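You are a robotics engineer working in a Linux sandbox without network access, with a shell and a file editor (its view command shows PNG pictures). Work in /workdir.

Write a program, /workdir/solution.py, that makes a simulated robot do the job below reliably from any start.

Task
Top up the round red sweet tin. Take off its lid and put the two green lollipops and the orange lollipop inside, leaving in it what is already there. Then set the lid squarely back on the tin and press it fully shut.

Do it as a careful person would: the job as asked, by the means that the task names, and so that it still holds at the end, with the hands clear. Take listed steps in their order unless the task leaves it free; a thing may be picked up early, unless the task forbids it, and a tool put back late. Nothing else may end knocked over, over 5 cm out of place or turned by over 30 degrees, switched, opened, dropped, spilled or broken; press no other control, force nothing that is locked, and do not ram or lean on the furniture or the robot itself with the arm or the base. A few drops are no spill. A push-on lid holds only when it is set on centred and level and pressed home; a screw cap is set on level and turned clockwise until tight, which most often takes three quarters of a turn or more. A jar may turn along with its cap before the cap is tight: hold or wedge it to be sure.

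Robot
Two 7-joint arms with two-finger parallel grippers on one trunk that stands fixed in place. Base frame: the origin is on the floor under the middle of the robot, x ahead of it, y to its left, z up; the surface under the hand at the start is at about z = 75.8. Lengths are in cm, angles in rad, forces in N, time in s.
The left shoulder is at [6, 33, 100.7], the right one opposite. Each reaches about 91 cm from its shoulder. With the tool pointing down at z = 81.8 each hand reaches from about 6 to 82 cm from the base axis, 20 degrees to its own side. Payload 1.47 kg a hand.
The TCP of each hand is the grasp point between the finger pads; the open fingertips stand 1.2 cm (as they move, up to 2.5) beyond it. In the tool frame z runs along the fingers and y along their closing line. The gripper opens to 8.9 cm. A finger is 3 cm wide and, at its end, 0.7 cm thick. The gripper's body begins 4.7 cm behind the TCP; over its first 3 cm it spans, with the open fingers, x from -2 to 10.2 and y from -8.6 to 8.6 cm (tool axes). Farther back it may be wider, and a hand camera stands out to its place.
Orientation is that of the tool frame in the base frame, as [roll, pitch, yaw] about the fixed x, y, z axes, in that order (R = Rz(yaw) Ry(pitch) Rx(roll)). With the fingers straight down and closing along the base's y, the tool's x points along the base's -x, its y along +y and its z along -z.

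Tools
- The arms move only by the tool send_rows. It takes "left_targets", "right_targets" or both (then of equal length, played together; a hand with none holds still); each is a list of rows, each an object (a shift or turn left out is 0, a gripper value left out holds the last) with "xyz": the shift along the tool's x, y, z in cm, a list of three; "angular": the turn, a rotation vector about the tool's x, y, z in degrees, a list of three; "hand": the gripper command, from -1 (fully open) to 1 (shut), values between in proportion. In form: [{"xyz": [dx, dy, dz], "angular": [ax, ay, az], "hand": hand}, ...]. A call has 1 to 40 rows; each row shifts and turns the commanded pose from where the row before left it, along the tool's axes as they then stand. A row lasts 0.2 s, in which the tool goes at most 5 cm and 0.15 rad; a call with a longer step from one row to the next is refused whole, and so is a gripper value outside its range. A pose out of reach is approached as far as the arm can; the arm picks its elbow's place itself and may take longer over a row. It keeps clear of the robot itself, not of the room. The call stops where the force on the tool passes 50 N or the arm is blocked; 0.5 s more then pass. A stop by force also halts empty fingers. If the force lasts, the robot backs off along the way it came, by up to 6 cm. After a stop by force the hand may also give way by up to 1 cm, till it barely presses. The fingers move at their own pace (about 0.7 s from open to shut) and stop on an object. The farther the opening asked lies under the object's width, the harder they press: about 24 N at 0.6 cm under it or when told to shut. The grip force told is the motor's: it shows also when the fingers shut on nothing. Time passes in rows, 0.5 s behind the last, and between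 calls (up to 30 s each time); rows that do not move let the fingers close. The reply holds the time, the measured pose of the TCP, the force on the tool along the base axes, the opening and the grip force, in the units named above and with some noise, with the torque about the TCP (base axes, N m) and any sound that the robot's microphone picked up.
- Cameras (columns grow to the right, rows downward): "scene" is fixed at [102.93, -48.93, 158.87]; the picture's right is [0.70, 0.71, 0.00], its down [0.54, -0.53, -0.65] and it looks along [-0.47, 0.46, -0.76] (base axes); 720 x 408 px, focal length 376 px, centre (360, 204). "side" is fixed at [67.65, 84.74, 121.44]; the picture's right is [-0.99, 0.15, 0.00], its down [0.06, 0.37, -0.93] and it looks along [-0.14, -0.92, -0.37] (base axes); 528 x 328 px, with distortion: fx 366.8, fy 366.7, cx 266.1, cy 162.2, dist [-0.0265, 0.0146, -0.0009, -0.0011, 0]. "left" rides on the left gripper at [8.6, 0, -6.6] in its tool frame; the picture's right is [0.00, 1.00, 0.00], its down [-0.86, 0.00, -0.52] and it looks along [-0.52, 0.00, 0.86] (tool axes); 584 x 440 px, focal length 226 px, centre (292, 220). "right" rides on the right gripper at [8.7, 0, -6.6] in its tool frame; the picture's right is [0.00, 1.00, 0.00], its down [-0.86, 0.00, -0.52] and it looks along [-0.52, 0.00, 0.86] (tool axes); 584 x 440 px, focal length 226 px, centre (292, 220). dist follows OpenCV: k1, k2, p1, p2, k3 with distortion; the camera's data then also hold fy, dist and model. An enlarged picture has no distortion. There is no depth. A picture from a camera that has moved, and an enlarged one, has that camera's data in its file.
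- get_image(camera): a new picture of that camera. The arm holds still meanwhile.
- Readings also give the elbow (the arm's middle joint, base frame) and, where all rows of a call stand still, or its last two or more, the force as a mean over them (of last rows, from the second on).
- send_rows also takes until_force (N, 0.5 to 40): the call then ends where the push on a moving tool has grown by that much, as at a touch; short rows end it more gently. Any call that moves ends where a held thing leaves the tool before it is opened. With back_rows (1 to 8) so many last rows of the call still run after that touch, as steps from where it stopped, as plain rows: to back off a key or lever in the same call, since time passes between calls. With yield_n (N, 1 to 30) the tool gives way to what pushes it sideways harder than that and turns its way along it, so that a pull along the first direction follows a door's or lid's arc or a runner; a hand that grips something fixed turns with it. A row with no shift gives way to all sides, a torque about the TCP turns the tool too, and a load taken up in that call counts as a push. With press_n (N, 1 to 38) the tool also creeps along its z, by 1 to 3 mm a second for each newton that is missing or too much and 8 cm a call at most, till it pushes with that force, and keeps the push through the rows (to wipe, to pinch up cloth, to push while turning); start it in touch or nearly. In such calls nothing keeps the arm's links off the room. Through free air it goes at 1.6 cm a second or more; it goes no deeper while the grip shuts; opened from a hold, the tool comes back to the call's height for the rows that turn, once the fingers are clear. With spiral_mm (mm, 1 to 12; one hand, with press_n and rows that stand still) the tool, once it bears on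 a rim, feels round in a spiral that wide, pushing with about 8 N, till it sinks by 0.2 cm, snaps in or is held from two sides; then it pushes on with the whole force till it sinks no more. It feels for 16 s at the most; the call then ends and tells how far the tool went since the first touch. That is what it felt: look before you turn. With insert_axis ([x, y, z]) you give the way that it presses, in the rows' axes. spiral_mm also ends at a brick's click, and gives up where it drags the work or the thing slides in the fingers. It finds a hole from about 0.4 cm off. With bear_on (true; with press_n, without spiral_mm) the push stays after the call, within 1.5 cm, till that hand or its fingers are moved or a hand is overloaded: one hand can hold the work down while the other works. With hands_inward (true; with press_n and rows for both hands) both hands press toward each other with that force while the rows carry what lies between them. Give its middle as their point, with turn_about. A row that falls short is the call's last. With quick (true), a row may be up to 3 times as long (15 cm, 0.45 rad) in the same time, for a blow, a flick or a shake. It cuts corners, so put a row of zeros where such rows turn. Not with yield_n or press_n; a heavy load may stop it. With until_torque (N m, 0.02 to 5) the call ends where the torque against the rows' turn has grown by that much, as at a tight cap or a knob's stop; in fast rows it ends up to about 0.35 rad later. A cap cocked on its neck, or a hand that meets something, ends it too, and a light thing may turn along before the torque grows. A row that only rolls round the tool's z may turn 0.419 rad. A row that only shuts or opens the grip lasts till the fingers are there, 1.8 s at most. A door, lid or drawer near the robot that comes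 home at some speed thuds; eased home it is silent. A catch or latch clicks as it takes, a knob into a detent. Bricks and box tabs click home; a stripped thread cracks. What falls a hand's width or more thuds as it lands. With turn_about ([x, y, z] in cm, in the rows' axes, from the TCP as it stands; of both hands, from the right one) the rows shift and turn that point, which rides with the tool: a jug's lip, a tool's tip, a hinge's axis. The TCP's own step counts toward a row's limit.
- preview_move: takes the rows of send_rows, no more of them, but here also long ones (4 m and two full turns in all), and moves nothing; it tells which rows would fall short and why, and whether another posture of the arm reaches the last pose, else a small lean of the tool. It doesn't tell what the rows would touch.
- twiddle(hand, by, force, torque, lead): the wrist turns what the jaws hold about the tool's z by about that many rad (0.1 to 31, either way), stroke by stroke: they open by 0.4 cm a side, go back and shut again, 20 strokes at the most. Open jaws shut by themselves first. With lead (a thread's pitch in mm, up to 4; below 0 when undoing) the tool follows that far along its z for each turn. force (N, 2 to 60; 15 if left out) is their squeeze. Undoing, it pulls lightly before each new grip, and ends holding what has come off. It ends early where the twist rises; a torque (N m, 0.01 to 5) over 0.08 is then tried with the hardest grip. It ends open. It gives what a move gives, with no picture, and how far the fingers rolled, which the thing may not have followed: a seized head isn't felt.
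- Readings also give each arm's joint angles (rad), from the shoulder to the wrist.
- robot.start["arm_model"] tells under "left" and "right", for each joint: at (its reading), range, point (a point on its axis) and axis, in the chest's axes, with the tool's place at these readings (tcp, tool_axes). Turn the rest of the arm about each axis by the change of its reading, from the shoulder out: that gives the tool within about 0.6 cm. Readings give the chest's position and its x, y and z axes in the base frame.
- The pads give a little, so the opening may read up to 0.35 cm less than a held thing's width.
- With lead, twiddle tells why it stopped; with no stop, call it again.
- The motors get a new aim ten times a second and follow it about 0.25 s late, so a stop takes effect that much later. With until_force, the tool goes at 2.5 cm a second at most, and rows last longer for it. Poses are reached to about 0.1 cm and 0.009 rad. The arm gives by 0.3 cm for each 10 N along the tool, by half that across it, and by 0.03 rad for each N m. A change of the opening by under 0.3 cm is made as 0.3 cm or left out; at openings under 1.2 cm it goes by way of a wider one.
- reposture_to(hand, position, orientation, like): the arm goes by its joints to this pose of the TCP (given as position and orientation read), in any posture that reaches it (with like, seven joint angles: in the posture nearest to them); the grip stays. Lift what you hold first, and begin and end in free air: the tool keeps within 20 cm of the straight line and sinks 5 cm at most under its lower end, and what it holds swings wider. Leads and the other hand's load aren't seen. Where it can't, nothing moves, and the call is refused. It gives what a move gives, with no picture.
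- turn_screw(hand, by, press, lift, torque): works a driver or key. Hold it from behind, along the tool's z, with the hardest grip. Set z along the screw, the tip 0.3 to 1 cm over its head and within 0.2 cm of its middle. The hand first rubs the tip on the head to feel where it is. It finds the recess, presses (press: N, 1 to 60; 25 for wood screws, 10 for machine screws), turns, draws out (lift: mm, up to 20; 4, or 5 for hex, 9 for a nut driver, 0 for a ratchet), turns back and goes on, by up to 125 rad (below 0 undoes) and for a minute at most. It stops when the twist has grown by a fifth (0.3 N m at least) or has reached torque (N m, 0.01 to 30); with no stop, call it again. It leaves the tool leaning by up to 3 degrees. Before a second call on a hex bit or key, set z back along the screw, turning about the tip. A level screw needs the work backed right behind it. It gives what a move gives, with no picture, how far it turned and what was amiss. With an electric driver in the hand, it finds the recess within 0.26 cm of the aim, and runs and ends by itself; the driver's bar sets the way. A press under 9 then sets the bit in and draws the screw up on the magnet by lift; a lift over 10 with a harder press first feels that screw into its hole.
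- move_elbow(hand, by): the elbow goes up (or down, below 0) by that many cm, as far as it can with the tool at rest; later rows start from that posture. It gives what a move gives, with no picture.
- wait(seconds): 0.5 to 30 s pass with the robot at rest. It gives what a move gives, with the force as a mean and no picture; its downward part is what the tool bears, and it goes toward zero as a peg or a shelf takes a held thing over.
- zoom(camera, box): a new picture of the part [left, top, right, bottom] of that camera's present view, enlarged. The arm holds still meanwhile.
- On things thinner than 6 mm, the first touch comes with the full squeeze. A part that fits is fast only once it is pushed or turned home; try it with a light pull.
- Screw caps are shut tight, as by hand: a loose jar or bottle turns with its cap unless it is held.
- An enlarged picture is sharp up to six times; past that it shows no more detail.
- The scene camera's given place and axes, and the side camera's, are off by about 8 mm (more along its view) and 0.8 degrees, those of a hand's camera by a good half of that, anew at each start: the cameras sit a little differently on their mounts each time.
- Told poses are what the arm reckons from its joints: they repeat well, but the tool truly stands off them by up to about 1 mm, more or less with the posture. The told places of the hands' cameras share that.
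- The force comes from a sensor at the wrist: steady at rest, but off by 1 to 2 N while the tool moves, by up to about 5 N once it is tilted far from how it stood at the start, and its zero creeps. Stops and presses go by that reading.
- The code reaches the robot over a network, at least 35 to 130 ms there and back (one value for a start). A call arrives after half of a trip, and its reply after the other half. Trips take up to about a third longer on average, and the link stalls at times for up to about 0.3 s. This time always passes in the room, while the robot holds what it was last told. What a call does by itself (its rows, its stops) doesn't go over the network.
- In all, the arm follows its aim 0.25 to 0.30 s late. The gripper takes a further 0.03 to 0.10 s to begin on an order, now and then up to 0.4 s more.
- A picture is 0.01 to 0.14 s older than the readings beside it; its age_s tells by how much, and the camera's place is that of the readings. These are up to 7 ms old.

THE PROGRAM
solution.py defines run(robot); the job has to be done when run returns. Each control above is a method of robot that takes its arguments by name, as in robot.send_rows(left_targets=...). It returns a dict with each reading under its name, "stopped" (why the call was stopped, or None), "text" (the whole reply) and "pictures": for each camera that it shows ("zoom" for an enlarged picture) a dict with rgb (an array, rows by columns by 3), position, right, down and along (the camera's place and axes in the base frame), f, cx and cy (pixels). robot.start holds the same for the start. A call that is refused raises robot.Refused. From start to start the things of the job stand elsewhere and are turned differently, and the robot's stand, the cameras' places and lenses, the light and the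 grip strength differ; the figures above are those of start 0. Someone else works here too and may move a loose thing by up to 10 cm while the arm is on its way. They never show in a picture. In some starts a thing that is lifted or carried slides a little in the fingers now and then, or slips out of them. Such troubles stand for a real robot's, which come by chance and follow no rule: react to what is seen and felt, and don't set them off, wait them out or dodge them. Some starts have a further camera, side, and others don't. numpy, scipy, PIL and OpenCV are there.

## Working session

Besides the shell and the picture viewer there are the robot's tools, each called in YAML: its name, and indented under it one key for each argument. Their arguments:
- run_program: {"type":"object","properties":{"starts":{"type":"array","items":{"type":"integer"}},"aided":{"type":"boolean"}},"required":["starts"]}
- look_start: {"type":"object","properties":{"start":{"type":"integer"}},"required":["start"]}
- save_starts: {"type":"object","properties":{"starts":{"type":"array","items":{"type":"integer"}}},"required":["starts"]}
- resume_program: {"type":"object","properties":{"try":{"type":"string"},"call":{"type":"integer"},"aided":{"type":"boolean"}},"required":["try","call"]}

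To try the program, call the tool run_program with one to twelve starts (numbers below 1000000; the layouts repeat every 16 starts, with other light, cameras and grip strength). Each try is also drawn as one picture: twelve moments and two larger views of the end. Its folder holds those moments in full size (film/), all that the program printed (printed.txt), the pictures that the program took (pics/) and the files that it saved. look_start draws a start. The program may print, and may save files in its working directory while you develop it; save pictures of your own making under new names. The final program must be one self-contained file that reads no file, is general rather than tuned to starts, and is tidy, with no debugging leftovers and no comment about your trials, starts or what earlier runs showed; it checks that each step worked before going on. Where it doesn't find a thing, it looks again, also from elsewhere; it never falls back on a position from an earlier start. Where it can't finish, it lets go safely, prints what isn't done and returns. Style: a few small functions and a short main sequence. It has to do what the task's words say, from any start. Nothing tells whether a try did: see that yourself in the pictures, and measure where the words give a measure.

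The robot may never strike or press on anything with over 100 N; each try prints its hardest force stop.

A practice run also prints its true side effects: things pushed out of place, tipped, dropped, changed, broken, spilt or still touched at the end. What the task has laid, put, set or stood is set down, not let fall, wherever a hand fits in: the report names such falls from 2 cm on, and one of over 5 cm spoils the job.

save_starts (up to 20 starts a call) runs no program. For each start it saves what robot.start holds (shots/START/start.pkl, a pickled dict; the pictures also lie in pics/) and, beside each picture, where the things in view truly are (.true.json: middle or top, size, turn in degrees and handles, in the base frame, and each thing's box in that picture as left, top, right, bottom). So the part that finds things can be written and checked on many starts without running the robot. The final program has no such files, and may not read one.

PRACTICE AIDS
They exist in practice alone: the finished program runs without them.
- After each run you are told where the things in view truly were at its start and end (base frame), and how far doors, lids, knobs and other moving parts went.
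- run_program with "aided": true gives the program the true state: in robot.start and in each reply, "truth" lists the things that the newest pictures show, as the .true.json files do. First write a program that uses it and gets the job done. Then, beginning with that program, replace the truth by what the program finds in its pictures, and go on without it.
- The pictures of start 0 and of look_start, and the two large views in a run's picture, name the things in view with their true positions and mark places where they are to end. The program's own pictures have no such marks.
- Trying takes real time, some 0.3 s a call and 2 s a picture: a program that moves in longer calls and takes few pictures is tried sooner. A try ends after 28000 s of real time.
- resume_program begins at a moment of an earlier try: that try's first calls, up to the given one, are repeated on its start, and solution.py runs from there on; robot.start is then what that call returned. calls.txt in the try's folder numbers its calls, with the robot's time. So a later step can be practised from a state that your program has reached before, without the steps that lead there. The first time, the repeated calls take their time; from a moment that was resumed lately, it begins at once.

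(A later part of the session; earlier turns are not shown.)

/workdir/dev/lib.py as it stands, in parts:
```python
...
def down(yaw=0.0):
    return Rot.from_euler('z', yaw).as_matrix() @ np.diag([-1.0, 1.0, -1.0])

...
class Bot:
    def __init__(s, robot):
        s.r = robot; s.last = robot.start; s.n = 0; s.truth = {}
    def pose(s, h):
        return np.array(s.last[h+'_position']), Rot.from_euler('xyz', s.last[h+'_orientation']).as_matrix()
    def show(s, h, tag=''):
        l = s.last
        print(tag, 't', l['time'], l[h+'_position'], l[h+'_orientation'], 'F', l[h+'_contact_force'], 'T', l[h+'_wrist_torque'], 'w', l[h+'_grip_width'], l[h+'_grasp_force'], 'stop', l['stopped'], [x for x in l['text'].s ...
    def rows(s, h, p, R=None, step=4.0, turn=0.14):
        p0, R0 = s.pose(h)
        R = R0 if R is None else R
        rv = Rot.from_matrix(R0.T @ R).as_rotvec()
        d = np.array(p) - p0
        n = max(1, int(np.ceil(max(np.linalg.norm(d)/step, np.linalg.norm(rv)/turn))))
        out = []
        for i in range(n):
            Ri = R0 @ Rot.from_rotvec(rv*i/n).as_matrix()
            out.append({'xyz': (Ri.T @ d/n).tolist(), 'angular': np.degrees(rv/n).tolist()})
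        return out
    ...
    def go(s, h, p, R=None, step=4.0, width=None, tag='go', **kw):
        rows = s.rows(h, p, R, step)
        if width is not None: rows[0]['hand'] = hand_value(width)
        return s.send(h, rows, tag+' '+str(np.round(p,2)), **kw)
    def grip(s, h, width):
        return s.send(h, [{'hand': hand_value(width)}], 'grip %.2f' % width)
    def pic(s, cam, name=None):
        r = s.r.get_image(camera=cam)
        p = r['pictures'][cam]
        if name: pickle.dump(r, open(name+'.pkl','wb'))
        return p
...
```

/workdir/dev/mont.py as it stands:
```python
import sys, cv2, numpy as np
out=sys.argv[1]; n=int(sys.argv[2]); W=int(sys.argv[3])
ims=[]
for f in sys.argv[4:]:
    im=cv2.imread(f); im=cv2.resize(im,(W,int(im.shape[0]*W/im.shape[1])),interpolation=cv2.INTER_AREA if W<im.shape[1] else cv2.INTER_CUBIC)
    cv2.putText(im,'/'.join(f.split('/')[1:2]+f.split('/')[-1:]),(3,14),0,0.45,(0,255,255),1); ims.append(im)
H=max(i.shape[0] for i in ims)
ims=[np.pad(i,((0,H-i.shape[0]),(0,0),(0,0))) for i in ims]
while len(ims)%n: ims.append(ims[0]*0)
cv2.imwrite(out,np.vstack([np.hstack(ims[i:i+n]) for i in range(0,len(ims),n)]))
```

run_program:
  starts: [1,2,3,20,37,54]
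  aided: true

```text
start 1: the program crashed; ended at 15 s after 8 calls; force stops 0; side effects: tin/cap is still touched; picture: runs/003_start1/film.png
truly, at the start (base frame, cm): sweet tin middle [63.0, 0.0, 80.0], turned -90.0 degrees; lollipop middle [58.6, 31.8, 76.4], turned -87.0 degrees; lollipop middle [73.3, 36.7, 76.4], turned 9.0 degrees; lollipop middle [53.5, -37.4, 76.4], turned -31.0 degrees; lid middle [63.0, 0.0, 84.8], turned -90.0 degrees
truly, at the end (base frame, cm): sweet tin middle [63.0, -0.2, 80.0], turned -90.0 degrees; lollipop middle [58.6, 31.8, 76.4], turned -87.0 degrees; tin top [63.0, -0.2, 76.4], turned -90.0 degrees; lollipop middle [73.3, 36.7, 76.4], turned 9.0 degrees; lollipop middle [53.5, -37.4, 76.4], turned -31.0 degrees; lid middle [58.1, -25.0, 91.9], turned -90.0 degrees; lollipop middle [63.1, 1.1, 80.0], turned 140.0 degrees; lollipop middle [63.2, -1.6, 79.2], turned -135.0 degrees; lollipop middle [62.7, 0.5, 78.4], turned 160.0 degrees; lollipop middle [62.8, -1.0, 77.6], turned -155.0 degrees; lollipop middle [62.6, -0.2, 76.8], turned 180.0 degrees; wrapper scrap middle [100.0, 8.4, 76.0], its own corners [[99.3, 9.4, 76.0], [99.5, 7.2, 76.0], [100.6, 7.3, 76.0], [100.5, 9.5, 76.0]], 100% lying open; lollipop middle [101.3, -8.7, 77.6], turned 97.0 degrees; part-filled clear bag middle [104.0, -7.7, 78.2]; lollipop gift pack middle [74.2, -66.0, 98.0], turned 10.0 degrees; plate middle [106.3, -7.1, 77.7], turned -90.0 degrees
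grip t 6.3 [62.98, -0.05, 87.86] [3.14, 0.002, -3.14] F [0.2, 0.9, 0.2] T [0.03, -0.01, 0.0] w 2.13 28.0 stop None ["right joints allow a turn about the tool's z of: [6.109, -0.349]"]
lift t 9.1 [62.94, -0.0, 93.04] [-3.138, -0.007, 3.134] F [0.2, 0.1, -1.2] T [-0.02, 0.03, 0.0] w 2.13 27.5 stop None ["right joints allow a turn about the tool's z of: [6.109, -0.349]", 'heard: pop']
away t 11.9 [58.11, -24.89, 95.03] [3.142, 0.001, -3.136] F [0.1, 0.1, -1.1] T [-0.01, 0.02, 0.01] w 2.13 27.9 stop None ["right joints allow a turn about the tool's z of: [6.283, 0.0]"]
sweet tin [ 0.  -0.2 80. ] -90.0 0
Traceback (most recent call last):
  File "solution.py", line 68, in run
    if np.hypot(*(np.array(t['centre'])-tin)[:2])<7: print(t['name'],np.round(np.array(t['centre'])-[tin[0],tin[1],0],1),t['yaw'],t['tilt'])
                           ~^^^^^^^^^^
KeyError: 'centre'

start 2: the program crashed; ended at 15 s after 8 calls; force stops 0; side effects: tin/cap is still touched; picture: runs/003_start2/film.png
truly, at the start (base frame, cm): sweet tin middle [53.0, -10.0, 80.0], turned -90.0 degrees; lollipop middle [43.4, 27.4, 76.4], turned -122.0 degrees; lollipop middle [77.6, 9.2, 76.4], turned -118.0 degrees; lollipop middle [53.6, -45.1, 76.4], turned -106.0 degrees; lid middle [53.0, -10.0, 84.8], turned -90.0 degrees
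truly, at the end (base frame, cm): sweet tin middle [53.0, -10.1, 80.0], turned -90.0 degrees; lollipop middle [43.4, 27.4, 76.4], turned -122.0 degrees; tin top [53.0, -10.1, 76.4], turned -90.0 degrees; lollipop middle [77.6, 9.2, 76.4], turned -118.0 degrees; lollipop middle [53.6, -45.1, 76.4], turned -106.0 degrees; lid middle [48.0, -34.9, 91.8], turned -90.0 degrees; lollipop middle [53.1, -8.8, 80.0], turned 140.0 degrees; lollipop middle [53.3, -11.5, 79.2], turned -135.0 degrees; lollipop middle [52.8, -9.4, 78.4], turned 160.0 degrees; lollipop middle [52.8, -11.0, 77.6], turned -155.0 degrees; lollipop middle [52.7, -10.1, 76.8], turned -180.0 degrees; wrapper scrap middle [90.0, -1.6, 76.0], its own corners [[89.3, -0.6, 76.0], [89.5, -2.8, 76.0], [90.6, -2.7, 76.0], [90.5, -0.5, 76.0]], 100% lying open; lollipop middle [91.3, -18.7, 77.6], turned 97.0 degrees; part-filled clear bag middle [94.0, -17.7, 78.2]; plate middle [96.3, -17.1, 77.7], turned -90.0 degrees; lollipop gift pack middle [64.2, -76.0, 98.0], turned 10.0 degrees
grip t 6.5 [53.0, -10.09, 87.87] [3.142, 0.0, 3.142] F [0.1, 0.1, 0.0] T [0.0, 0.02, 0.0] w 2.13 19.8 stop None ["right joints allow a turn about the tool's z of: [5.585, -1.047]", 'heard: pop']
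lift t 9.3 [52.98, -10.06, 93.12] [3.142, 0.0, 3.142] F [0.0, 0.0, -1.2] T [0.01, -0.01, 0.0] w 2.13 19.7 stop None ["right joints allow a turn about the tool's z of: [5.585, -1.047]"]
away t 11.4 [47.98, -34.83, 94.97] [3.142, 0.0, -3.14] F [-0.1, 0.3, -1.0] T [0.0, -0.01, 0.01] w 2.13 19.9 stop None ["right joints allow a turn about the tool's z of: [6.109, -0.698]"]
sweet tin [ 0.  -0.1 80. ] -90.0 0
Traceback (most recent call last):
  File "solution.py", line 68, in run
    if np.hypot(*(np.array(t['centre'])-tin)[:2])<7: print(t['name'],np.round(np.array(t['centre'])-[tin[0],tin[1],0],1),t['yaw'],t['tilt'])
                           ~^^^^^^^^^^
KeyError: 'centre'

start 3: the program ran to its end; ended at 14 s after 8 calls; force stops 0; side effects: none; picture: runs/003_start3/film.png
truly, at the start (base frame, cm): sweet tin middle [68.0, 5.0, 80.0], turned -90.0 degrees; lollipop middle [50.8, 42.4, 76.4], turned -64.0 degrees; lollipop middle [77.0, 26.4, 76.4], turned -90.0 degrees; lollipop middle [61.9, -19.6, 76.4], turned 147.0 degrees; lid middle [68.0, 5.0, 84.8], turned -90.0 degrees
truly, at the end (base frame, cm): sweet tin middle [68.0, 5.0, 80.0], turned -90.0 degrees; lollipop middle [50.8, 42.4, 76.4], turned -64.0 degrees; lollipop middle [77.0, 26.4, 76.4], turned -90.0 degrees; lollipop middle [61.9, -19.6, 76.4], turned 147.0 degrees; lid middle [68.0, 5.0, 84.8], turned -90.0 degrees; wrapper scrap middle [105.0, 13.4, 76.0], its own corners [[104.3, 14.4, 76.0], [104.5, 12.2, 76.0], [105.6, 12.3, 76.0], [105.5, 14.5, 76.0]], 100% lying open; lollipop middle [106.3, -3.7, 77.6], turned 97.0 degrees; part-filled clear bag middle [109.0, -2.7, 78.2]
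grip t 6.3 [65.64, 3.76, 94.16] [-3.142, 0.007, 3.141] F [0.0, 0.1, 0.0] T [-0.01, 0.01, 0.0] w 0.0 20.4 stop None ["right joints allow a turn about the tool's z of: [5.76, -0.349]"]
lift t 7.1 [65.65, 3.78, 94.13] [3.14, 0.009, 3.141] F [0.1, -0.4, -0.6] T [0.05, 0.02, 0.0] w 0.0 20.6 stop None ['right hand out of reach, approached as far as the arm can: row 1 (row 1: the arm is stretched; short by 0.5 cm and 0.0 rad)', "right joints allow a turn about the tool's z of: [5.76, -0.524]"]
away t 10.0 [62.98, -19.97, 94.93] [-3.141, -0.005, 3.141] F [0.0, 0.0, -0.2] T [-0.01, 0.0, 0.0] w 0.0 20.8 stop None ["right joints allow a turn about the tool's z of: [6.283, -0.175]"]
sweet tin [ 0.  0. 80.] -90.0 0
lid [ 0.   0.  84.8] -90.0 0

start 20: the program crashed; ended at 17 s after 8 calls; force stops 0; side effects: tin/cap is still touched; picture: runs/003_start20/film.png
truly, at the start (base frame, cm): sweet tin middle [63.0, 5.0, 80.0], turned -90.0 degrees; lollipop middle [51.0, 31.6, 76.4], turned -74.0 degrees; lollipop middle [75.0, 27.5, 76.4], turned 140.0 degrees; lollipop middle [57.7, -34.4, 76.4], turned 61.0 degrees; lid middle [63.0, 5.0, 84.8], turned -90.0 degrees
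truly, at the end (base frame, cm): sweet tin middle [63.0, 5.0, 80.0], turned -90.0 degrees; lollipop middle [51.0, 31.6, 76.4], turned -74.0 degrees; tin top [63.0, 5.0, 76.4], turned -90.0 degrees; lollipop middle [75.0, 27.5, 76.4], turned 140.0 degrees; lollipop middle [57.7, -34.4, 76.4], turned 61.0 degrees; lid middle [58.0, -20.0, 91.6], turned -90.0 degrees; lollipop middle [63.2, 6.3, 80.0], turned 140.0 degrees; lollipop middle [63.3, 3.6, 79.2], turned -135.0 degrees; lollipop middle [62.8, 5.7, 78.4], turned 160.0 degrees; lollipop middle [62.9, 4.2, 77.6], turned -155.0 degrees; lollipop middle [62.7, 5.0, 76.8], turned 180.0 degrees; wrapper scrap middle [100.0, 13.4, 76.0], its own corners [[99.3, 14.4, 76.0], [99.5, 12.2, 76.0], [100.6, 12.3, 76.0], [100.5, 14.5, 76.0]], 100% lying open; lollipop middle [101.3, -3.6, 77.6], turned 97.0 degrees; part-filled clear bag middle [104.0, -2.7, 78.2]; lollipop gift pack middle [74.2, -61.0, 98.0], turned 10.0 degrees; plate middle [106.3, -2.1, 77.7], turned -90.0 degrees
grip t 8.3 [63.01, 4.99, 87.99] [-3.141, -0.002, 3.141] F [-2.2, -1.4, 1.4] T [0.01, 0.01, 0.01] w 2.13 28.4 stop None ["right joints allow a turn about the tool's z of: [5.934, -0.524]"]
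lift t 11.1 [63.07, 4.99, 92.91] [-3.141, 0.0, 3.141] F [-0.2, 0.2, -1.4] T [-0.03, -0.02, -0.02] w 2.13 28.6 stop None ["right joints allow a turn about the tool's z of: [5.934, -0.524]", 'heard: pop']
away t 13.1 [57.91, -19.98, 95.1] [-3.141, 0.0, 3.141] F [-0.4, 0.1, -1.3] T [-0.02, -0.04, 0.02] w 2.13 27.7 stop None ["right joints allow a turn about the tool's z of: [6.283, -0.175]"]
sweet tin [ 0.  0. 80.] -90.0 0
Traceback (most recent call last):
  File "solution.py", line 68, in run
    if np.hypot(*(np.array(t['centre'])-tin)[:2])<7: print(t['name'],np.round(np.array(t['centre'])-[tin[0],tin[1],0],1),t['yaw'],t['tilt'])
                           ~^^^^^^^^^^
KeyError: 'centre'

start 37: the program crashed; ended at 17 s after 8 calls; force stops 0; side effects: tin/cap is still touched; picture: runs/003_start37/film.png
truly, at the start (base frame, cm): sweet tin middle [58.0, 0.0, 80.0], turned -90.0 degrees; lollipop middle [45.8, 6.6, 76.4], turned -85.0 degrees; lollipop middle [68.8, 21.6, 76.4], turned -93.0 degrees; lollipop middle [63.5, -32.7, 76.4], turned -20.0 degrees; lid middle [58.0, 0.0, 84.8], turned -90.0 degrees
truly, at the end (base frame, cm): sweet tin middle [58.0, 0.1, 80.0], turned -90.0 degrees; lollipop middle [45.8, 6.6, 76.4], turned -85.0 degrees; tin top [58.0, 0.1, 76.4], turned -90.0 degrees; lollipop middle [68.8, 21.6, 76.4], turned -93.0 degrees; lollipop middle [63.5, -32.7, 76.4], turned -20.0 degrees; lid middle [53.1, -25.0, 91.8], turned -90.0 degrees; lollipop middle [58.1, 1.4, 80.0], turned 140.0 degrees; lollipop middle [58.3, -1.4, 79.2], turned -135.0 degrees; lollipop middle [57.8, 0.8, 78.4], turned 160.0 degrees; lollipop middle [57.8, -0.8, 77.6], turned -155.0 degrees; lollipop middle [57.7, 0.1, 76.8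], turned 180.0 degrees; wrapper scrap middle [95.0, 8.4, 76.0], its own corners [[94.3, 9.4, 76.0], [94.5, 7.2, 76.0], [95.6, 7.3, 76.0], [95.5, 9.5, 76.0]], 100% lying open; lollipop middle [96.3, -8.7, 77.6], turned 97.0 degrees; part-filled clear bag middle [99.0, -7.7, 78.2]; lollipop gift pack middle [69.2, -66.0, 98.0], turned 10.0 degrees; plate middle [101.3, -7.1, 77.7], turned -90.0 degrees
grip t 8.2 [58.08, 0.04, 87.95] [-3.14, 0.0, 3.14] F [0.5, -0.7, 0.2] T [-0.02, -0.01, -0.02] w 2.12 24.4 stop None ["right joints allow a turn about the tool's z of: [6.109, -0.349]"]
lift t 10.9 [57.91, 0.05, 92.96] [3.142, 0.0, 3.14] F [0.1, -0.1, -1.3] T [0.01, 0.02, -0.01] w 2.12 24.2 stop None ["right joints allow a turn about the tool's z of: [6.109, -0.349]", 'heard: pop']
away t 12.9 [53.11, -25.09, 94.94] [3.142, 0.0, -3.141] F [0.0, 0.0, -1.2] T [0.0, 0.01, -0.01] w 2.12 23.6 stop None ["right joints allow a turn about the tool's z of: [6.109, 0.0]"]
sweet tin [ 0.   0.1 80. ] -90.0 0
Traceback (most recent call last):
  File "solution.py", line 68, in run
    if np.hypot(*(np.array(t['centre'])-tin)[:2])<7: print(t['name'],np.round(np.array(t['centre'])-[tin[0],tin[1],0],1),t['yaw'],t['tilt'])
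                           ~^^^^^^^^^^
KeyError: 'centre'

start 54: the program crashed; ended at 16 s after 8 calls; force stops 0; side effects: tin/cap is still touched; picture: runs/003_start54/film.png
truly, at the start (base frame, cm): sweet tin middle [53.0, 10.0, 80.0], turned -90.0 degrees; lollipop middle [35.4, 21.3, 76.4], turned 97.0 degrees; lollipop middle [80.8, 32.8, 76.4], turned -45.0 degrees; lollipop middle [54.5, -24.2, 76.4], turned 6.0 degrees; lid middle [53.0, 10.0, 84.8], turned -90.0 degrees
truly, at the end (base frame, cm): sweet tin middle [53.0, 10.1, 80.0], turned -90.0 degrees; lollipop middle [35.4, 21.3, 76.4], turned 97.0 degrees; tin top [53.0, 10.1, 76.4], turned -90.0 degrees; lollipop middle [80.8, 32.8, 76.4], turned -45.0 degrees; lollipop middle [54.5, -24.2, 76.4], turned 6.0 degrees; lid middle [48.1, -15.0, 91.8], turned -90.0 degrees; lollipop middle [53.1, 11.4, 80.0], turned 140.0 degrees; lollipop middle [53.2, 8.6, 79.2], turned -135.0 degrees; lollipop middle [52.7, 10.8, 78.4], turned 160.0 degrees; lollipop middle [52.8, 9.2, 77.6], turned -155.0 degrees; lollipop middle [52.6, 10.1, 76.8], turned -180.0 degrees; wrapper scrap middle [90.0, 18.4, 76.0], its own corners [[89.3, 19.4, 76.0], [89.5, 17.2, 76.0], [90.7, 17.3, 76.0], [90.5, 19.5, 76.0]], 100% lying open; lollipop middle [91.3, 1.3, 77.6], turned 97.0 degrees; part-filled clear bag middle [94.0, 2.3, 78.2]; lollipop gift pack middle [64.2, -56.0, 98.0], turned 10.0 degrees; plate middle [96.3, 2.9, 77.7], turned -90.0 degrees
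grip t 7.8 [52.97, 10.07, 87.97] [-3.14, 0.0, 3.141] F [0.2, -0.6, 0.4] T [-0.04, -0.02, -0.02] w 2.11 28.2 stop None ["right joints allow a turn about the tool's z of: [5.76, -0.873]"]
lift t 10.6 [52.94, 9.96, 93.04] [3.142, 0.0, 3.141] F [0.2, -0.1, -1.1] T [0.01, 0.02, 0.0] w 2.11 28.1 stop None ["right joints allow a turn about the tool's z of: [5.76, -0.873]", 'heard: pop']
away t 12.7 [47.97, -15.08, 94.99] [3.142, 0.0, 3.141] F [0.0, -0.2, -1.1] T [0.02, 0.0, 0.0] w 2.11 27.8 stop None ["right joints allow a turn about the tool's z of: [5.76, -0.175]"]
sweet tin [ 0.   0.1 80. ] -90.0 0
Traceback (most recent call last):
  File "solution.py", line 68, in run
    if np.hypot(*(np.array(t['centre'])-tin)[:2])<7: print(t['name'],np.round(np.array(t['centre'])-[tin[0],tin[1],0],1),t['yaw'],t['tilt'])
                           ~^^^^^^^^^^
KeyError: 'centre'
```

```bash
cd /workdir; ls runs/003_start1/pics | tail -3; python3 dev/mont.py dev/m.png 2 800 runs/003_start1/pics/0*[1-9]_left.png runs/003_start20/pics/0*[1-9]_left.png
```

```text
000_side.png
010_left.json
010_left.png[ WARN:0@0.011] global loadsave.cpp:275 findDecoder imread_('runs/003_start1/pics/0*[1-9]_left.png'): can't open/read file: check file path/integrity
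Traceback (most recent call last):
  File "/workdir/dev/mont.py", line 5, in <module>
    im=cv2.imread(f); im=cv2.resize(im,(W,int(im.shape[0]*W/im.shape[1])),interpolation=cv2.INTER_AREA if W<im.shape[1] else cv2.INTER_CUBIC)
                                              ^^^^^^^^
AttributeError: 'NoneType' object has no attribute 'shape'
```

View /workdir/dev/m.png

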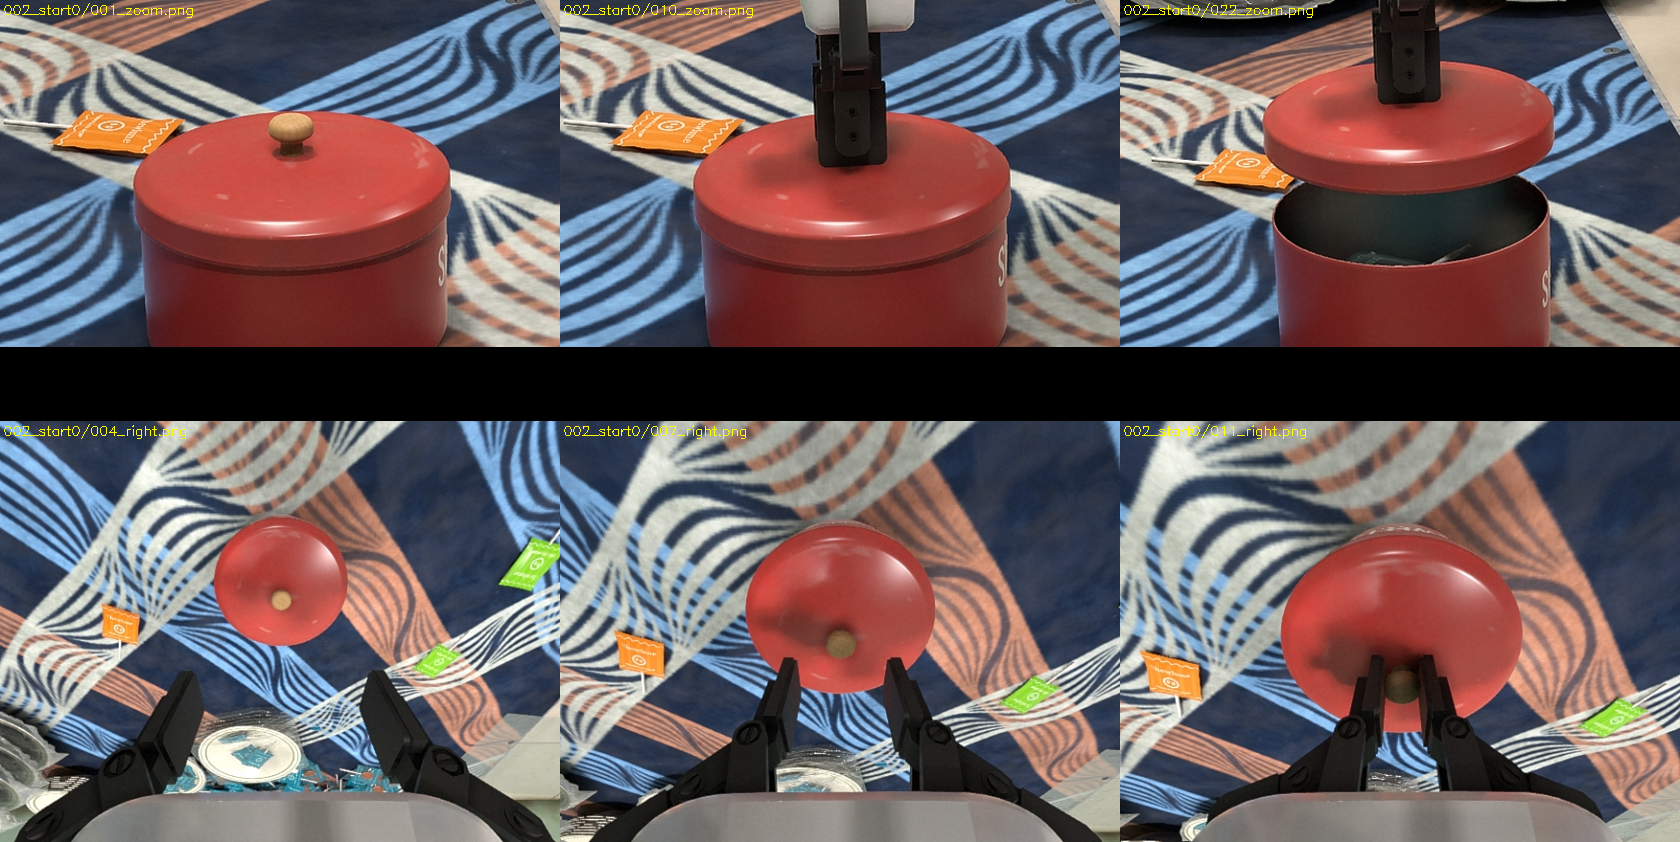

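```bash
cd /workdir; python3 dev/mont.py dev/m.png 2 584 runs/003_start1/pics/010_left.png runs/003_start20/pics/010_left.png
```

```text
(no output)
```

View /workdir/dev/m.png

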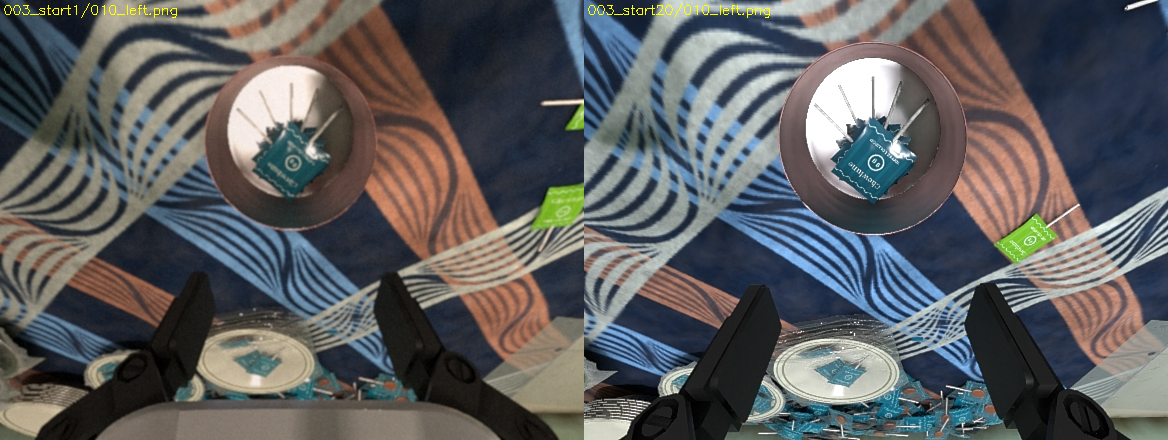

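```bash
cd /workdir; cat >> dev/lib.py <<'EOF'

def things(r, name=None):
    T = r['truth']
    T = T['things'] if isinstance(T, dict) else T
    return [t for t in T if 'centre' in t and (name is None or t['name']==name)]
def ext(w):
    return 1.2 + np.sqrt(5.5**2-(3.5465-(8.9-w)/2)**2) - 4.204
def unit(a): return np.array([np.cos(a), np.sin(a), 0])
def goyaw(b, h, p, yaw, **kw):
    p0,R0=b.pose(h)
    y0=b.yaw[h]; n=int(np.ceil(abs(yaw-y0)/2.5+1e-6))
    for i in range(1,n+1):
        b.go(h, p0+(np.array(p)-p0)*i/n, down(y0+(yaw-y0)*i/n), **kw)
    b.yaw[h]=yaw
EOF
cat > dev/e3.py <<'EOF'
def run(robot):
    b = Bot(robot); b.yaw={'left':0,'right':0}
    tin = np.array(things(robot.start,'sweet tin')[0]['centre'])
    lol = things(robot.start,'lollipop')
    h='right'
    b.go('left', [36,33,110], down())
    b.go(h, [tin[0],tin[1],96], down(), width=5)
    b.go(h, [tin[0],tin[1],88.0], down(), step=3)
    b.grip(h,0)
    b.go(h, [tin[0],tin[1],91], down(), step=0.5)
    spot=[tin[0]-3,tin[1]-18]
    b.go(h, spot+[91], down())
    b.go(h, spot+[82.5], down())
    b.go(h, spot+[80.5], down(), step=0.3, until_force=3)
    b.grip(h,5)
    b.go(h, spot+[96], down())
    for L in sorted(lol,key=lambda t:t['centre'][1]):
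        c=np.array(L['centre']); a=np.radians(L['yaw'])
        h='left' if c[1]>0 else 'right'
        head=c-2.2*unit(a)
        y=(a+np.pi)
        y = y%np.pi if h=='left' else y%np.pi-np.pi
        if h=='left' and y>2.2: y-=np.pi
        goyaw(b,h,[head[0],head[1],88],y,width=7.4)
        b.pic(h)
        b.go(h,[head[0],head[1],79],down(y))
        b.go(h,[head[0],head[1],77],down(y),step=0.25,until_force=3)
        p,_=b.pose(h)
        b.go(h,[head[0],head[1],76+ext(5.6)+0.1],down(y))
        b.grip(h,0)
        b.pic(h)
        b.go(h,[head[0],head[1],90],down(y))
        r=robot.get_image(camera=h); print([t for t in things(r,'lollipop') if t['centre'][2]>84])
        y2=y+((np.pi-a+np.pi)%(2*np.pi)-np.pi)
        if h=='left' and y2<-1: y2+=2*np.pi
        if h=='right' and y2>0.3: y2-=2*np.pi
        goyaw(b,h,[tin[0]+1.9,tin[1],89],y2)
        r=robot.get_image(camera=h); print([t for t in things(r,'lollipop') if t['centre'][2]>84])
        b.go(h,[tin[0]+1.9,tin[1],85.5],down(y2))
        b.go(h,[tin[0]+1.9,tin[1],80.5],down(y2),step=0.25,until_force=2)
        b.grip(h,6.6)
        b.go(h,[tin[0]+1.9,tin[1],92],down(y2),step=2)
        r=robot.get_image(camera=h); print([(t['centre'],t['yaw'],t['tilt']) for t in things(r,'lollipop') if np.hypot(*(np.array(t['centre'])-tin)[:2])<7])
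        goyaw(b,h,[45,33 if h=='left' else -33,100],0)
EOF
cat dev/lib.py dev/e3.py > solution.py
```

```text
(no output)
```

run_program:
  starts: [1]
  aided: true

```text
start 1: the program ran to its end; ended at 99 s after 65 calls; force stops 0; side effects: none; picture: runs/004_start1/film.png
truly, at the start (base frame, cm): sweet tin middle [63.0, 0.0, 80.0], turned -90.0 degrees; lollipop middle [58.6, 31.8, 76.4], turned -87.0 degrees; lollipop middle [73.3, 36.7, 76.4], turned 9.0 degrees; lollipop middle [53.5, -37.4, 76.4], turned -31.0 degrees; lid middle [63.0, 0.0, 84.8], turned -90.0 degrees
truly, at the end (base frame, cm): sweet tin middle [63.0, -0.1, 80.0], turned -90.0 degrees; lollipop middle [62.8, 0.0, 81.6], turned 180.0 degrees; lollipop middle [62.7, 0.0, 82.4], turned -179.0 degrees; lollipop middle [62.9, -0.2, 80.8], turned 180.0 degrees; lid middle [60.1, -18.0, 78.2], turned -90.0 degrees; lollipop gift pack middle [47.2, -70.8, 90.0], turned -5.0 degrees; lollipop gift pack middle [47.2, -70.5, 86.0], turned 180.0 degrees; lollipop gift pack middle [47.2, -70.1, 82.0], turned -10.0 degrees; lollipop gift pack middle [47.2, -70.0, 78.0], turned 180.0 degrees; lollipop middle [63.2, 1.2, 80.0], turned 140.0 degrees; lollipop middle [63.3, -1.5, 79.2], turned -135.0 degrees; lollipop gift pack middle [74.2, -66.0, 98.0], turned 10.0 degrees; lollipop middle [62.8, 0.6, 78.4], turned 160.0 degrees; lollipop middle [62.9, -1.0, 77.6], turned -155.0 degrees
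w 5.59 27.9 stop None ["left joints allow a turn about the tool's z of: [2.269, -4.014]"]
go [64.9  0.  89. ] t 87.5 [65.07, 0.82, 89.03] [3.14, -0.005, -0.061] F [-0.1, 0.2, -0.1] T [-0.03, -0.02, 0.01] w 5.59 27.4 stop None ['left hand out of reach, approached as far as the arm can: row 11 (row 11: joint 1 at its end (1 is at the shoulder); short by 0.8 cm and 0.052 rad)', "left joints allow a turn about the tool's z of: [3.84, -2.094]"]
[{'name': 'lollipop', 'centre': [62.9, 1.0, 87.2], 'size': [10.7, 5.6, 0.8], 'yaw': 177.0, 'tilt': 1, 'foot_top_z': [86.7, 87.6]}]
go [64.9  0.  85.5] t 88.4 [64.81, 0.03, 85.52] [-3.14, 0.006, 0.007] F [0.2, 0.2, -0.1] T [-0.03, 0.04, -0.01] w 5.59 27.7 stop None ["left joints allow a turn about the tool's z of: [4.014, -2.094]"]
go [64.9  0.  80.5] t 90.7 [64.92, -0.03, 84.17] [-3.14, 0.006, 0.007] F [-0.1, 0.1, 1.6] T [-0.03, -0.02, -0.01] w 5.59 27.7 stop stopped in row 8 (left hand): the force on the tool changed by as much as was asked; the commanded pose now lies on the row's line, as far along as the tool got ["left joints allow a turn about the tool's z of: [4.014, -2.094]", "stopped in row 8 (left hand): the force on the tool changed by as much as was asked; the commanded pose now lies on the row's line, as far along as the tool got"]
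grip 6.60 t 91.6 [64.91, -0.02, 84.13] [-3.14, 0.006, 0.007] F [-0.2, 0.3, 0.1] T [-0.05, -0.02, -0.01] w 6.55 0.0 stop None ["left joints allow a turn about the tool's z of: [4.014, -2.094]"]
go [64.9  0.  92. ] t 92.6 [64.92, 0.16, 86.46] [3.14, 0.002, 0.002] F [-0.2, 0.0, 0.1] T [0.0, -0.02, 0.0] w 6.6 0.1 stop None ['left hand out of reach, approached as far as the arm can: row 2 (row 2: joint 1 at its end (1 is at the shoulder); short by 1.6 cm and 0.0 rad)', "left joints allow a turn about the tool's z of: [4.014, -2.094]"]
[([62.8, 0.0, 81.6], 180.0, 0), ([62.7, 0.0, 82.4], -179.0, 0), ([62.9, -0.2, 80.8], 180.0, 0), ([63.2, 1.2, 80.0], 140.0, 0), ([63.3, -1.5, 79.2], -135.0, 0), ([62.8, 0.6, 78.4], 160.0, 0), ([62.9, -1.0, 77.6], -155.0, 0), ([62.7, -0.1, 76.8], 180.0, 0)]
go [54.96 16.58 93.23] t 95.7 [54.91, 16.56, 93.19] [-3.136, 0.002, -1.571] F [-0.5, 0.1, 0.2] T [-0.01, -0.06, 0.01] w 6.6 0.1 stop None ["left joints allow a turn about the tool's z of: [2.618, -4.014]"]
go [ 45.  33. 100.] t 98.6 [45.0, 33.06, 99.98] [-3.136, -0.002, 3.14] F [-0.3, 0.0, -0.3] T [0.02, -0.03, 0.01] w 6.6 0.0 stop None ["left joints allow a turn about the tool's z of: [1.047, -5.934]"]
```

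```bash
cd /workdir; sed -e 's/"[a-z]* joints allow a turn about the tool.s z of: /J/; s/the force on the tool changed.*//' runs/004_start1/printed.txt | cut -c1-230 | sed -n 7,58p
```

```text
go [ 60.  -18.   82.5] t 10.8 [60.04, -17.99, 82.56] [3.14, 0.002, 3.138] F [-0.1, -0.4, -0.9] T [0.06, -0.01, 0.0] w 2.13 28.1 stop None [J[6.283, -0.175]"]
go [ 60.  -18.   80.5] t 12.7 [60.07, -17.94, 81.34] [3.14, 0.002, -3.137] F [0.0, 0.2, 0.1] T [0.0, -0.04, 0.03] w 2.13 28.3 stop stopped in row 6 (right hand): 
grip 5.00 t 13.8 [60.07, -17.94, 81.34] [3.14, 0.002, -3.137] F [0.2, 0.1, 0.0] T [-0.01, 0.03, 0.0] w 4.99 0.1 stop None [J[6.283, -0.698]"]
go [ 60. -18.  96.] t 15.2 [59.89, -18.0, 96.03] [-3.14, -0.002, 3.138] F [-0.2, 0.2, -0.2] T [-0.02, -0.01, 0.0] w 4.99 0.0 stop None [J[6.283, -0.175]"]
go [ 51.61 -36.27  88.  ] t 17.8 [51.82, -36.21, 87.95] [-3.14, 0.0, 2.606] F [0.2, 0.0, 0.0] T [0.0, 0.02, 0.01] w 7.41 0.0 stop None [J[6.283, -0.349]"]
go [ 51.61 -36.27  79.  ] t 19.0 [51.62, -36.34, 79.07] [3.136, -0.002, 2.597] F [0.1, 0.1, -0.2] T [-0.01, 0.0, 0.0] w 7.41 0.1 stop None [J[6.283, -0.349]"]
go [ 51.61 -36.27  77.  ] t 21.1 [51.61, -36.22, 77.8] [3.138, 0.0, 2.597] F [0.4, -0.2, 0.8] T [-0.04, 0.05, 0.0] w 7.41 0.5 stop stopped in row 8 (right hand): 
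go [ 51.61 -36.27  78.26] t 21.9 [51.6, -36.29, 78.22] [-3.136, -0.004, 2.606] F [0.2, 0.1, 0.1] T [-0.01, 0.04, 0.0] w 7.41 0.1 stop None [J[6.283, -0.349]"]
grip 0.00 t 23.6 [51.63, -36.25, 78.27] [-3.135, 0.004, 2.607] F [-0.1, 0.0, 0.2] T [-0.01, 0.0, 0.0] w 5.59 27.6 stop None [J[6.283, -0.349]"]
go [ 51.61 -36.27  90.  ] t 24.8 [51.61, -36.33, 89.95] [-3.141, 0.0, 2.599] F [0.0, 0.0, -0.3] T [0.0, -0.01, 0.0] w 5.59 27.7 stop None [J[5.76, -0.349]"]
[{'name': 'lollipop', 'centre': [53.4, -37.5, 88.1], 'size': [10.7, 5.6, 0.8], 'yaw': -31.0, 'tilt': 0, 'foot_top_z': [87.7, 88.5]}]
go [ 58.26 -18.16  89.48] t 27.5 [58.35, -18.17, 89.53] [-3.138, -0.003, 1.302] F [0.2, 0.0, -0.1] T [0.0, 0.02, 0.0] w 5.59 27.3 stop None [J[4.712, -1.92]"]
go [64.9  0.  89. ] t 30.8 [64.88, -0.02, 88.96] [3.14, 0.002, 0.0] F [-0.1, 0.1, 0.0] T [-0.01, -0.01, 0.0] w 5.59 27.6 stop None [J[2.967, -3.665]"]
[{'name': 'lollipop', 'centre': [62.8, -0.1, 87.1], 'size': [10.7, 5.6, 0.8], 'yaw': 180.0, 'tilt': 1, 'foot_top_z': [86.7, 87.5]}]
go [64.9  0.  85.5] t 31.9 [64.89, -0.03, 85.53] [3.14, 0.002, 0.0] F [0.3, -0.2, -0.3] T [0.05, 0.04, 0.0] w 5.59 27.4 stop None [J[2.967, -3.665]"]
go [64.9  0.  80.5] t 35.4 [64.94, -0.09, 82.64] [-3.14, -0.004, 0.0] F [0.1, 0.2, 1.4] T [-0.01, 0.02, 0.0] w 5.59 27.5 stop stopped in row 15 (right hand): 
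grip 6.60 t 36.4 [64.93, -0.1, 82.61] [-3.14, -0.004, 0.0] F [0.1, 0.2, 0.2] T [-0.03, 0.01, 0.0] w 6.55 0.1 stop None [J[2.967, -3.665]"]
go [64.9  0.  92. ] t 37.9 [64.83, -0.03, 91.91] [3.138, 0.002, -0.002] F [0.2, 0.5, -0.3] T [-0.07, 0.04, 0.0] w 6.55 0.0 stop None [J[2.793, -3.665]"]
[([62.9, -0.2, 80.8], 180.0, 0), ([63.2, 1.2, 80.0], 140.0, 0), ([63.3, -1.5, 79.2], -135.0, 0), ([62.8, 0.6, 78.4], 160.0, 0), ([62.9, -0.9, 77.6], -155.0, 0), ([62.7, -0.1, 76.8], 180.0, 0)]
go [ 54.92 -16.52  95.96] t 41.0 [54.95, -16.45, 95.92] [-3.14, 0.0, 1.573] F [0.2, 0.4, -0.2] T [-0.04, 0.04, 0.0] w 6.55 0.1 stop None [J[4.887, -1.745]"]
go [ 45. -33. 100.] t 44.2 [44.87, -33.04, 99.94] [3.136, 0.002, -3.141] F [0.4, 0.2, -0.1] T [-0.03, 0.07, 0.0] w 6.55 0.1 stop None [J[6.283, -0.873]"]
go [58.48 34.   88.  ] t 47.4 [58.48, 33.98, 87.94] [-3.138, -0.002, -1.516] F [-0.2, -0.1, 0.4] T [0.01, -0.02, 0.0] w 7.41 0.1 stop None [J[1.396, -5.236]"]
go [58.48 34.   79.  ] t 48.8 [58.47, 34.07, 79.02] [3.136, 0.0, -1.517] F [-0.3, -0.1, 0.2] T [0.0, -0.05, 0.01] w 7.41 0.0 stop None [J[2.094, -5.236]"]
go [58.48 34.   77.  ] t 51.0 [58.46, 33.98, 77.75] [-3.141, 0.0, -1.519] F [-0.4, 0.0, 0.7] T [0.0, 0.0, 0.0] w 7.41 0.0 stop stopped in row 8 (left hand): 
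go [58.48 34.   78.26] t 51.8 [58.45, 33.97, 78.19] [-3.141, 0.002, -1.519] F [0.0, -0.1, -0.1] T [0.01, 0.01, 0.0] w 7.41 0.1 stop None [J[2.094, -5.236]"]
grip 0.00 t 53.3 [58.46, 33.97, 78.2] [-3.141, 0.002, -1.519] F [-0.1, 0.0, 0.0] T [0.0, 0.0, -0.01] w 5.59 27.3 stop None [J[2.094, -5.236]"]
go [58.48 34.   90.  ] t 54.7 [58.45, 34.07, 90.02] [-3.141, 0.002, -1.519] F [-0.1, 0.4, 0.1] T [-0.05, 0.0, 0.01] w 5.59 27.3 stop None [J[1.396, -5.236]"]
[{'name': 'lollipop', 'centre': [58.6, 32.0, 88.2], 'size': [10.7, 5.6, 0.8], 'yaw': -87.0, 'tilt': 0, 'foot_top_z': [87.8, 88.7]}]
go [64.9  0.  89. ] t 57.9 [64.83, -0.09, 89.1] [-3.136, 0.002, 3.138] F [0.0, 0.0, 0.2] T [0.0, 0.01, 0.01] w 5.59 27.8 stop None [J[0.349, -6.109]"]
[{'name': 'lollipop', 'centre': [62.7, -0.1, 87.3], 'size': [10.7, 5.6, 0.8], 'yaw': 180.0, 'tilt': 0, 'foot_top_z': [86.9, 87.7]}]
go [64.9  0.  85.5] t 59.5 [64.95, -0.05, 85.56] [3.138, -0.002, 3.14] F [0.1, 0.2, 0.0] T [-0.03, 0.01, 0.0] w 5.59 27.8 stop None [J[0.349, -6.109]"]
go [64.9  0.  80.5] t 62.5 [64.99, -0.07, 83.31] [3.138, -0.002, 3.14] F [0.1, 0.0, 1.9] T [-0.01, 0.01, 0.0] w 5.59 27.5 stop stopped in row 12 (left hand): 
grip 6.60 t 64.3 [64.93, -0.01, 83.2] [3.138, -0.002, 3.138] F [-0.1, 0.2, 0.2] T [-0.02, -0.01, -0.01] w 6.55 0.0 stop None [J[0.349, -6.109]"]
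go [64.9  0.  92. ] t 65.8 [64.86, 0.13, 91.99] [3.141, 0.0, -3.135] F [-0.1, 0.0, 0.1] T [0.01, -0.01, -0.01] w 6.55 0.0 stop None [J[0.349, -6.109]"]
[([62.8, 0.0, 81.6], 180.0, 0), ([62.9, -0.2, 80.8], 180.0, 0), ([63.2, 1.2, 80.0], 140.0, 0), ([63.3, -1.5, 79.2], -135.0, 0), ([62.8, 0.6, 78.4], 160.0, 0), ([62.9, -1.0, 77.6], -155.0, 0), ([62.7, -0.1, 76.8], 180.0, 0)]
go [ 45.  33. 100.] t 69.3 [45.11, 32.99, 99.89] [-3.14, 0.004, 3.138] F [-0.2, 0.0, 0.0] T [0.01, -0.03, 0.0] w 6.55 0.1 stop None [J[0.873, -6.283]"]
go [71.13 36.36 88.  ] t 72.0 [71.16, 36.25, 87.87] [3.138, -0.009, -2.981] F [-0.2, 0.3, 0.2] T [-0.05, -0.05, 0.02] w 7.41 0.0 stop None [J[0.349, -5.934]"]
go [71.13 36.36 79.  ] t 74.0 [71.12, 36.44, 79.04] [-3.136, 0.005, -2.985] F [-0.2, 0.2, 0.1] T [-0.03, -0.03, 0.0] w 7.36 0.0 stop None [J[0.524, -5.934]"]
go [71.13 36.36 77.  ] t 76.2 [71.08, 36.41, 77.79] [-3.138, 0.004, -2.983] F [-0.5, -0.2, 0.8] T [0.02, 0.0, 0.02] w 7.41 0.3 stop stopped in row 8 (left hand): 
go [71.13 36.36 78.26] t 77.0 [71.09, 36.37, 78.24] [3.138, 0.0, -2.983] F [-0.1, 0.2, 0.2] T [-0.03, -0.01, -0.01] w 7.36 0.1 stop None [J[0.524, -5.934]"]
grip 0.00 t 78.7 [71.1, 36.36, 78.27] [3.138, 0.0, -2.992] F [-0.1, 0.1, 0.3] T [-0.01, -0.01, 0.01] w 5.59 28.1 stop None [J[0.524, -5.934]"]
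go [71.13 36.36 90.  ] t 80.8 [71.19, 36.35, 89.83] [-3.14, -0.003, -2.983] F [0.0, 0.0, 0.0] T [0.0, 0.01, -0.01] w 5.59 27.2 stop None [J[0.349, -5.934]"]
[{'name': 'lollipop', 'centre': [73.4, 36.8, 88.0], 'size': [10.7, 5.6, 0.8], 'yaw': 9.0, 'tilt': 1, 'foot_top_z': [87.5, 88.4]}]
go [68.04 18.18 89.42] t 84.5 [68.07, 18.19, 89.41] [-3.141, 0.004, -1.492] F [-0.2, -0.1, 0.1] T [0.02, -0.03, 0.0] w 5.59 27.9 stop None [J[2.269, -4.014]"]
go [64.9  0.  89. ] t 87.5 [65.07, 0.82, 89.03] [3.14, -0.005, -0.061] F [-0.1, 0.2, -0.1] T [-0.03, -0.02, 0.01] w 5.59 27.4 stop None ['left hand out of reach, approached as far as the arm can: row 11 (row 11: joint 1 at its end
[{'name': 'lollipop', 'centre': [62.9, 1.0, 87.2], 'size': [10.7, 5.6, 0.8], 'yaw': 177.0, 'tilt': 1, 'foot_top_z': [86.7, 87.6]}]
go [64.9  0.  85.5] t 88.4 [64.81, 0.03, 85.52] [-3.14, 0.006, 0.007] F [0.2, 0.2, -0.1] T [-0.03, 0.04, -0.01] w 5.59 27.7 stop None [J[4.014, -2.094]"]
go [64.9  0.  80.5] t 90.7 [64.92, -0.03, 84.17] [-3.14, 0.006, 0.007] F [-0.1, 0.1, 1.6] T [-0.03, -0.02, -0.01] w 5.59 27.7 stop stopped in row 8 (left hand): 
grip 6.60 t 91.6 [64.91, -0.02, 84.13] [-3.14, 0.006, 0.007] F [-0.2, 0.3, 0.1] T [-0.05, -0.02, -0.01] w 6.55 0.0 stop None [J[4.014, -2.094]"]
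go [64.9  0.  92. ] t 92.6 [64.92, 0.16, 86.46] [3.14, 0.002, 0.002] F [-0.2, 0.0, 0.1] T [0.0, -0.02, 0.0] w 6.6 0.1 stop None ['left hand out of reach, approached as far as the arm can: row 2 (row 2: joint 1 at its end (1 is at 
[([62.8, 0.0, 81.6], 180.0, 0), ([62.7, 0.0, 82.4], -179.0, 0), ([62.9, -0.2, 80.8], 180.0, 0), ([63.2, 1.2, 80.0], 140.0, 0), ([63.3, -1.5, 79.2], -135.0, 0), ([62.8, 0.6, 78.4], 160.0, 0), ([62.9, -1.0, 77.6], -155.0, 0), ([62.7
go [54.96 16.58 93.23] t 95.7 [54.91, 16.56, 93.19] [-3.136, 0.002, -1.571] F [-0.5, 0.1, 0.2] T [-0.01, -0.06, 0.01] w 6.6 0.1 stop None [J[2.618, -4.014]"]
```

```bash
cd /workdir; python3 - <<'EOF'
s=open('dev/lib.py').read()
old=s[s.index("    def show("):s.index("    def rows(")]
new='''    def show(s, h, tag=''):
        l = s.last
        ex=[x[:90] for x in l['text'].split('\\n') if not x.startswith(('left_','right_','time','chest','stopped')) and 'joints allow' not in x]
        print(tag, '|', l[h+'_position'], 'F', l[h+'_contact_force'], 'w', l[h+'_grip_width'], ('q '+str(np.round(l[h+'_joint angles'],1).tolist())) if s.q else '', (l['stopped'] or '')[:60], ex or '')
'''
s=s.replace(old,new).replace("s.n = 0;","s.n = 0; s.q=False;")
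open('dev/lib.py','w').write(s)
EOF
cat > dev/e4.py <<'EOF'
SH={'left':np.array([6,33,100.7]),'right':np.array([6,-33,100.7])}
def hd(h,p): return np.arctan2(p[1]-SH[h][1],p[0]-SH[h][0])
def run(robot):
    b = Bot(robot); b.q=True; b.yaw={}
    for h,sg in (('left',1),('right',-1)):
        p=[45,sg*33,105]
        b.last=robot.reposture_to(hand=h,position=p,orientation=Rot.from_matrix(down(np.pi)).as_euler('xyz').tolist(),like=[0,0,0,1.6,0,1.6,0])
        b.show(h,'rep'); b.yaw[h]=np.pi
        for q,rel in (([63,0,95],np.pi),([63,0,88],1.2),([36,sg*21,88],5.0),([36,sg*21,78.5+3],5.0),([63,0,95],2),([75,sg*30,85],4.5),([45,sg*33,105],np.pi),([60,-sg*8,90],5.5),([45,sg*45,85],0.7),([62,sg*2,90],np.pi),([45,sg*33,105],np.pi)):
            goyaw(b,h,q,hd(h,q)+rel,tag='rel%.1f'%rel)
EOF
cat dev/lib.py dev/e4.py > solution.py
```

```text
(no output)
```

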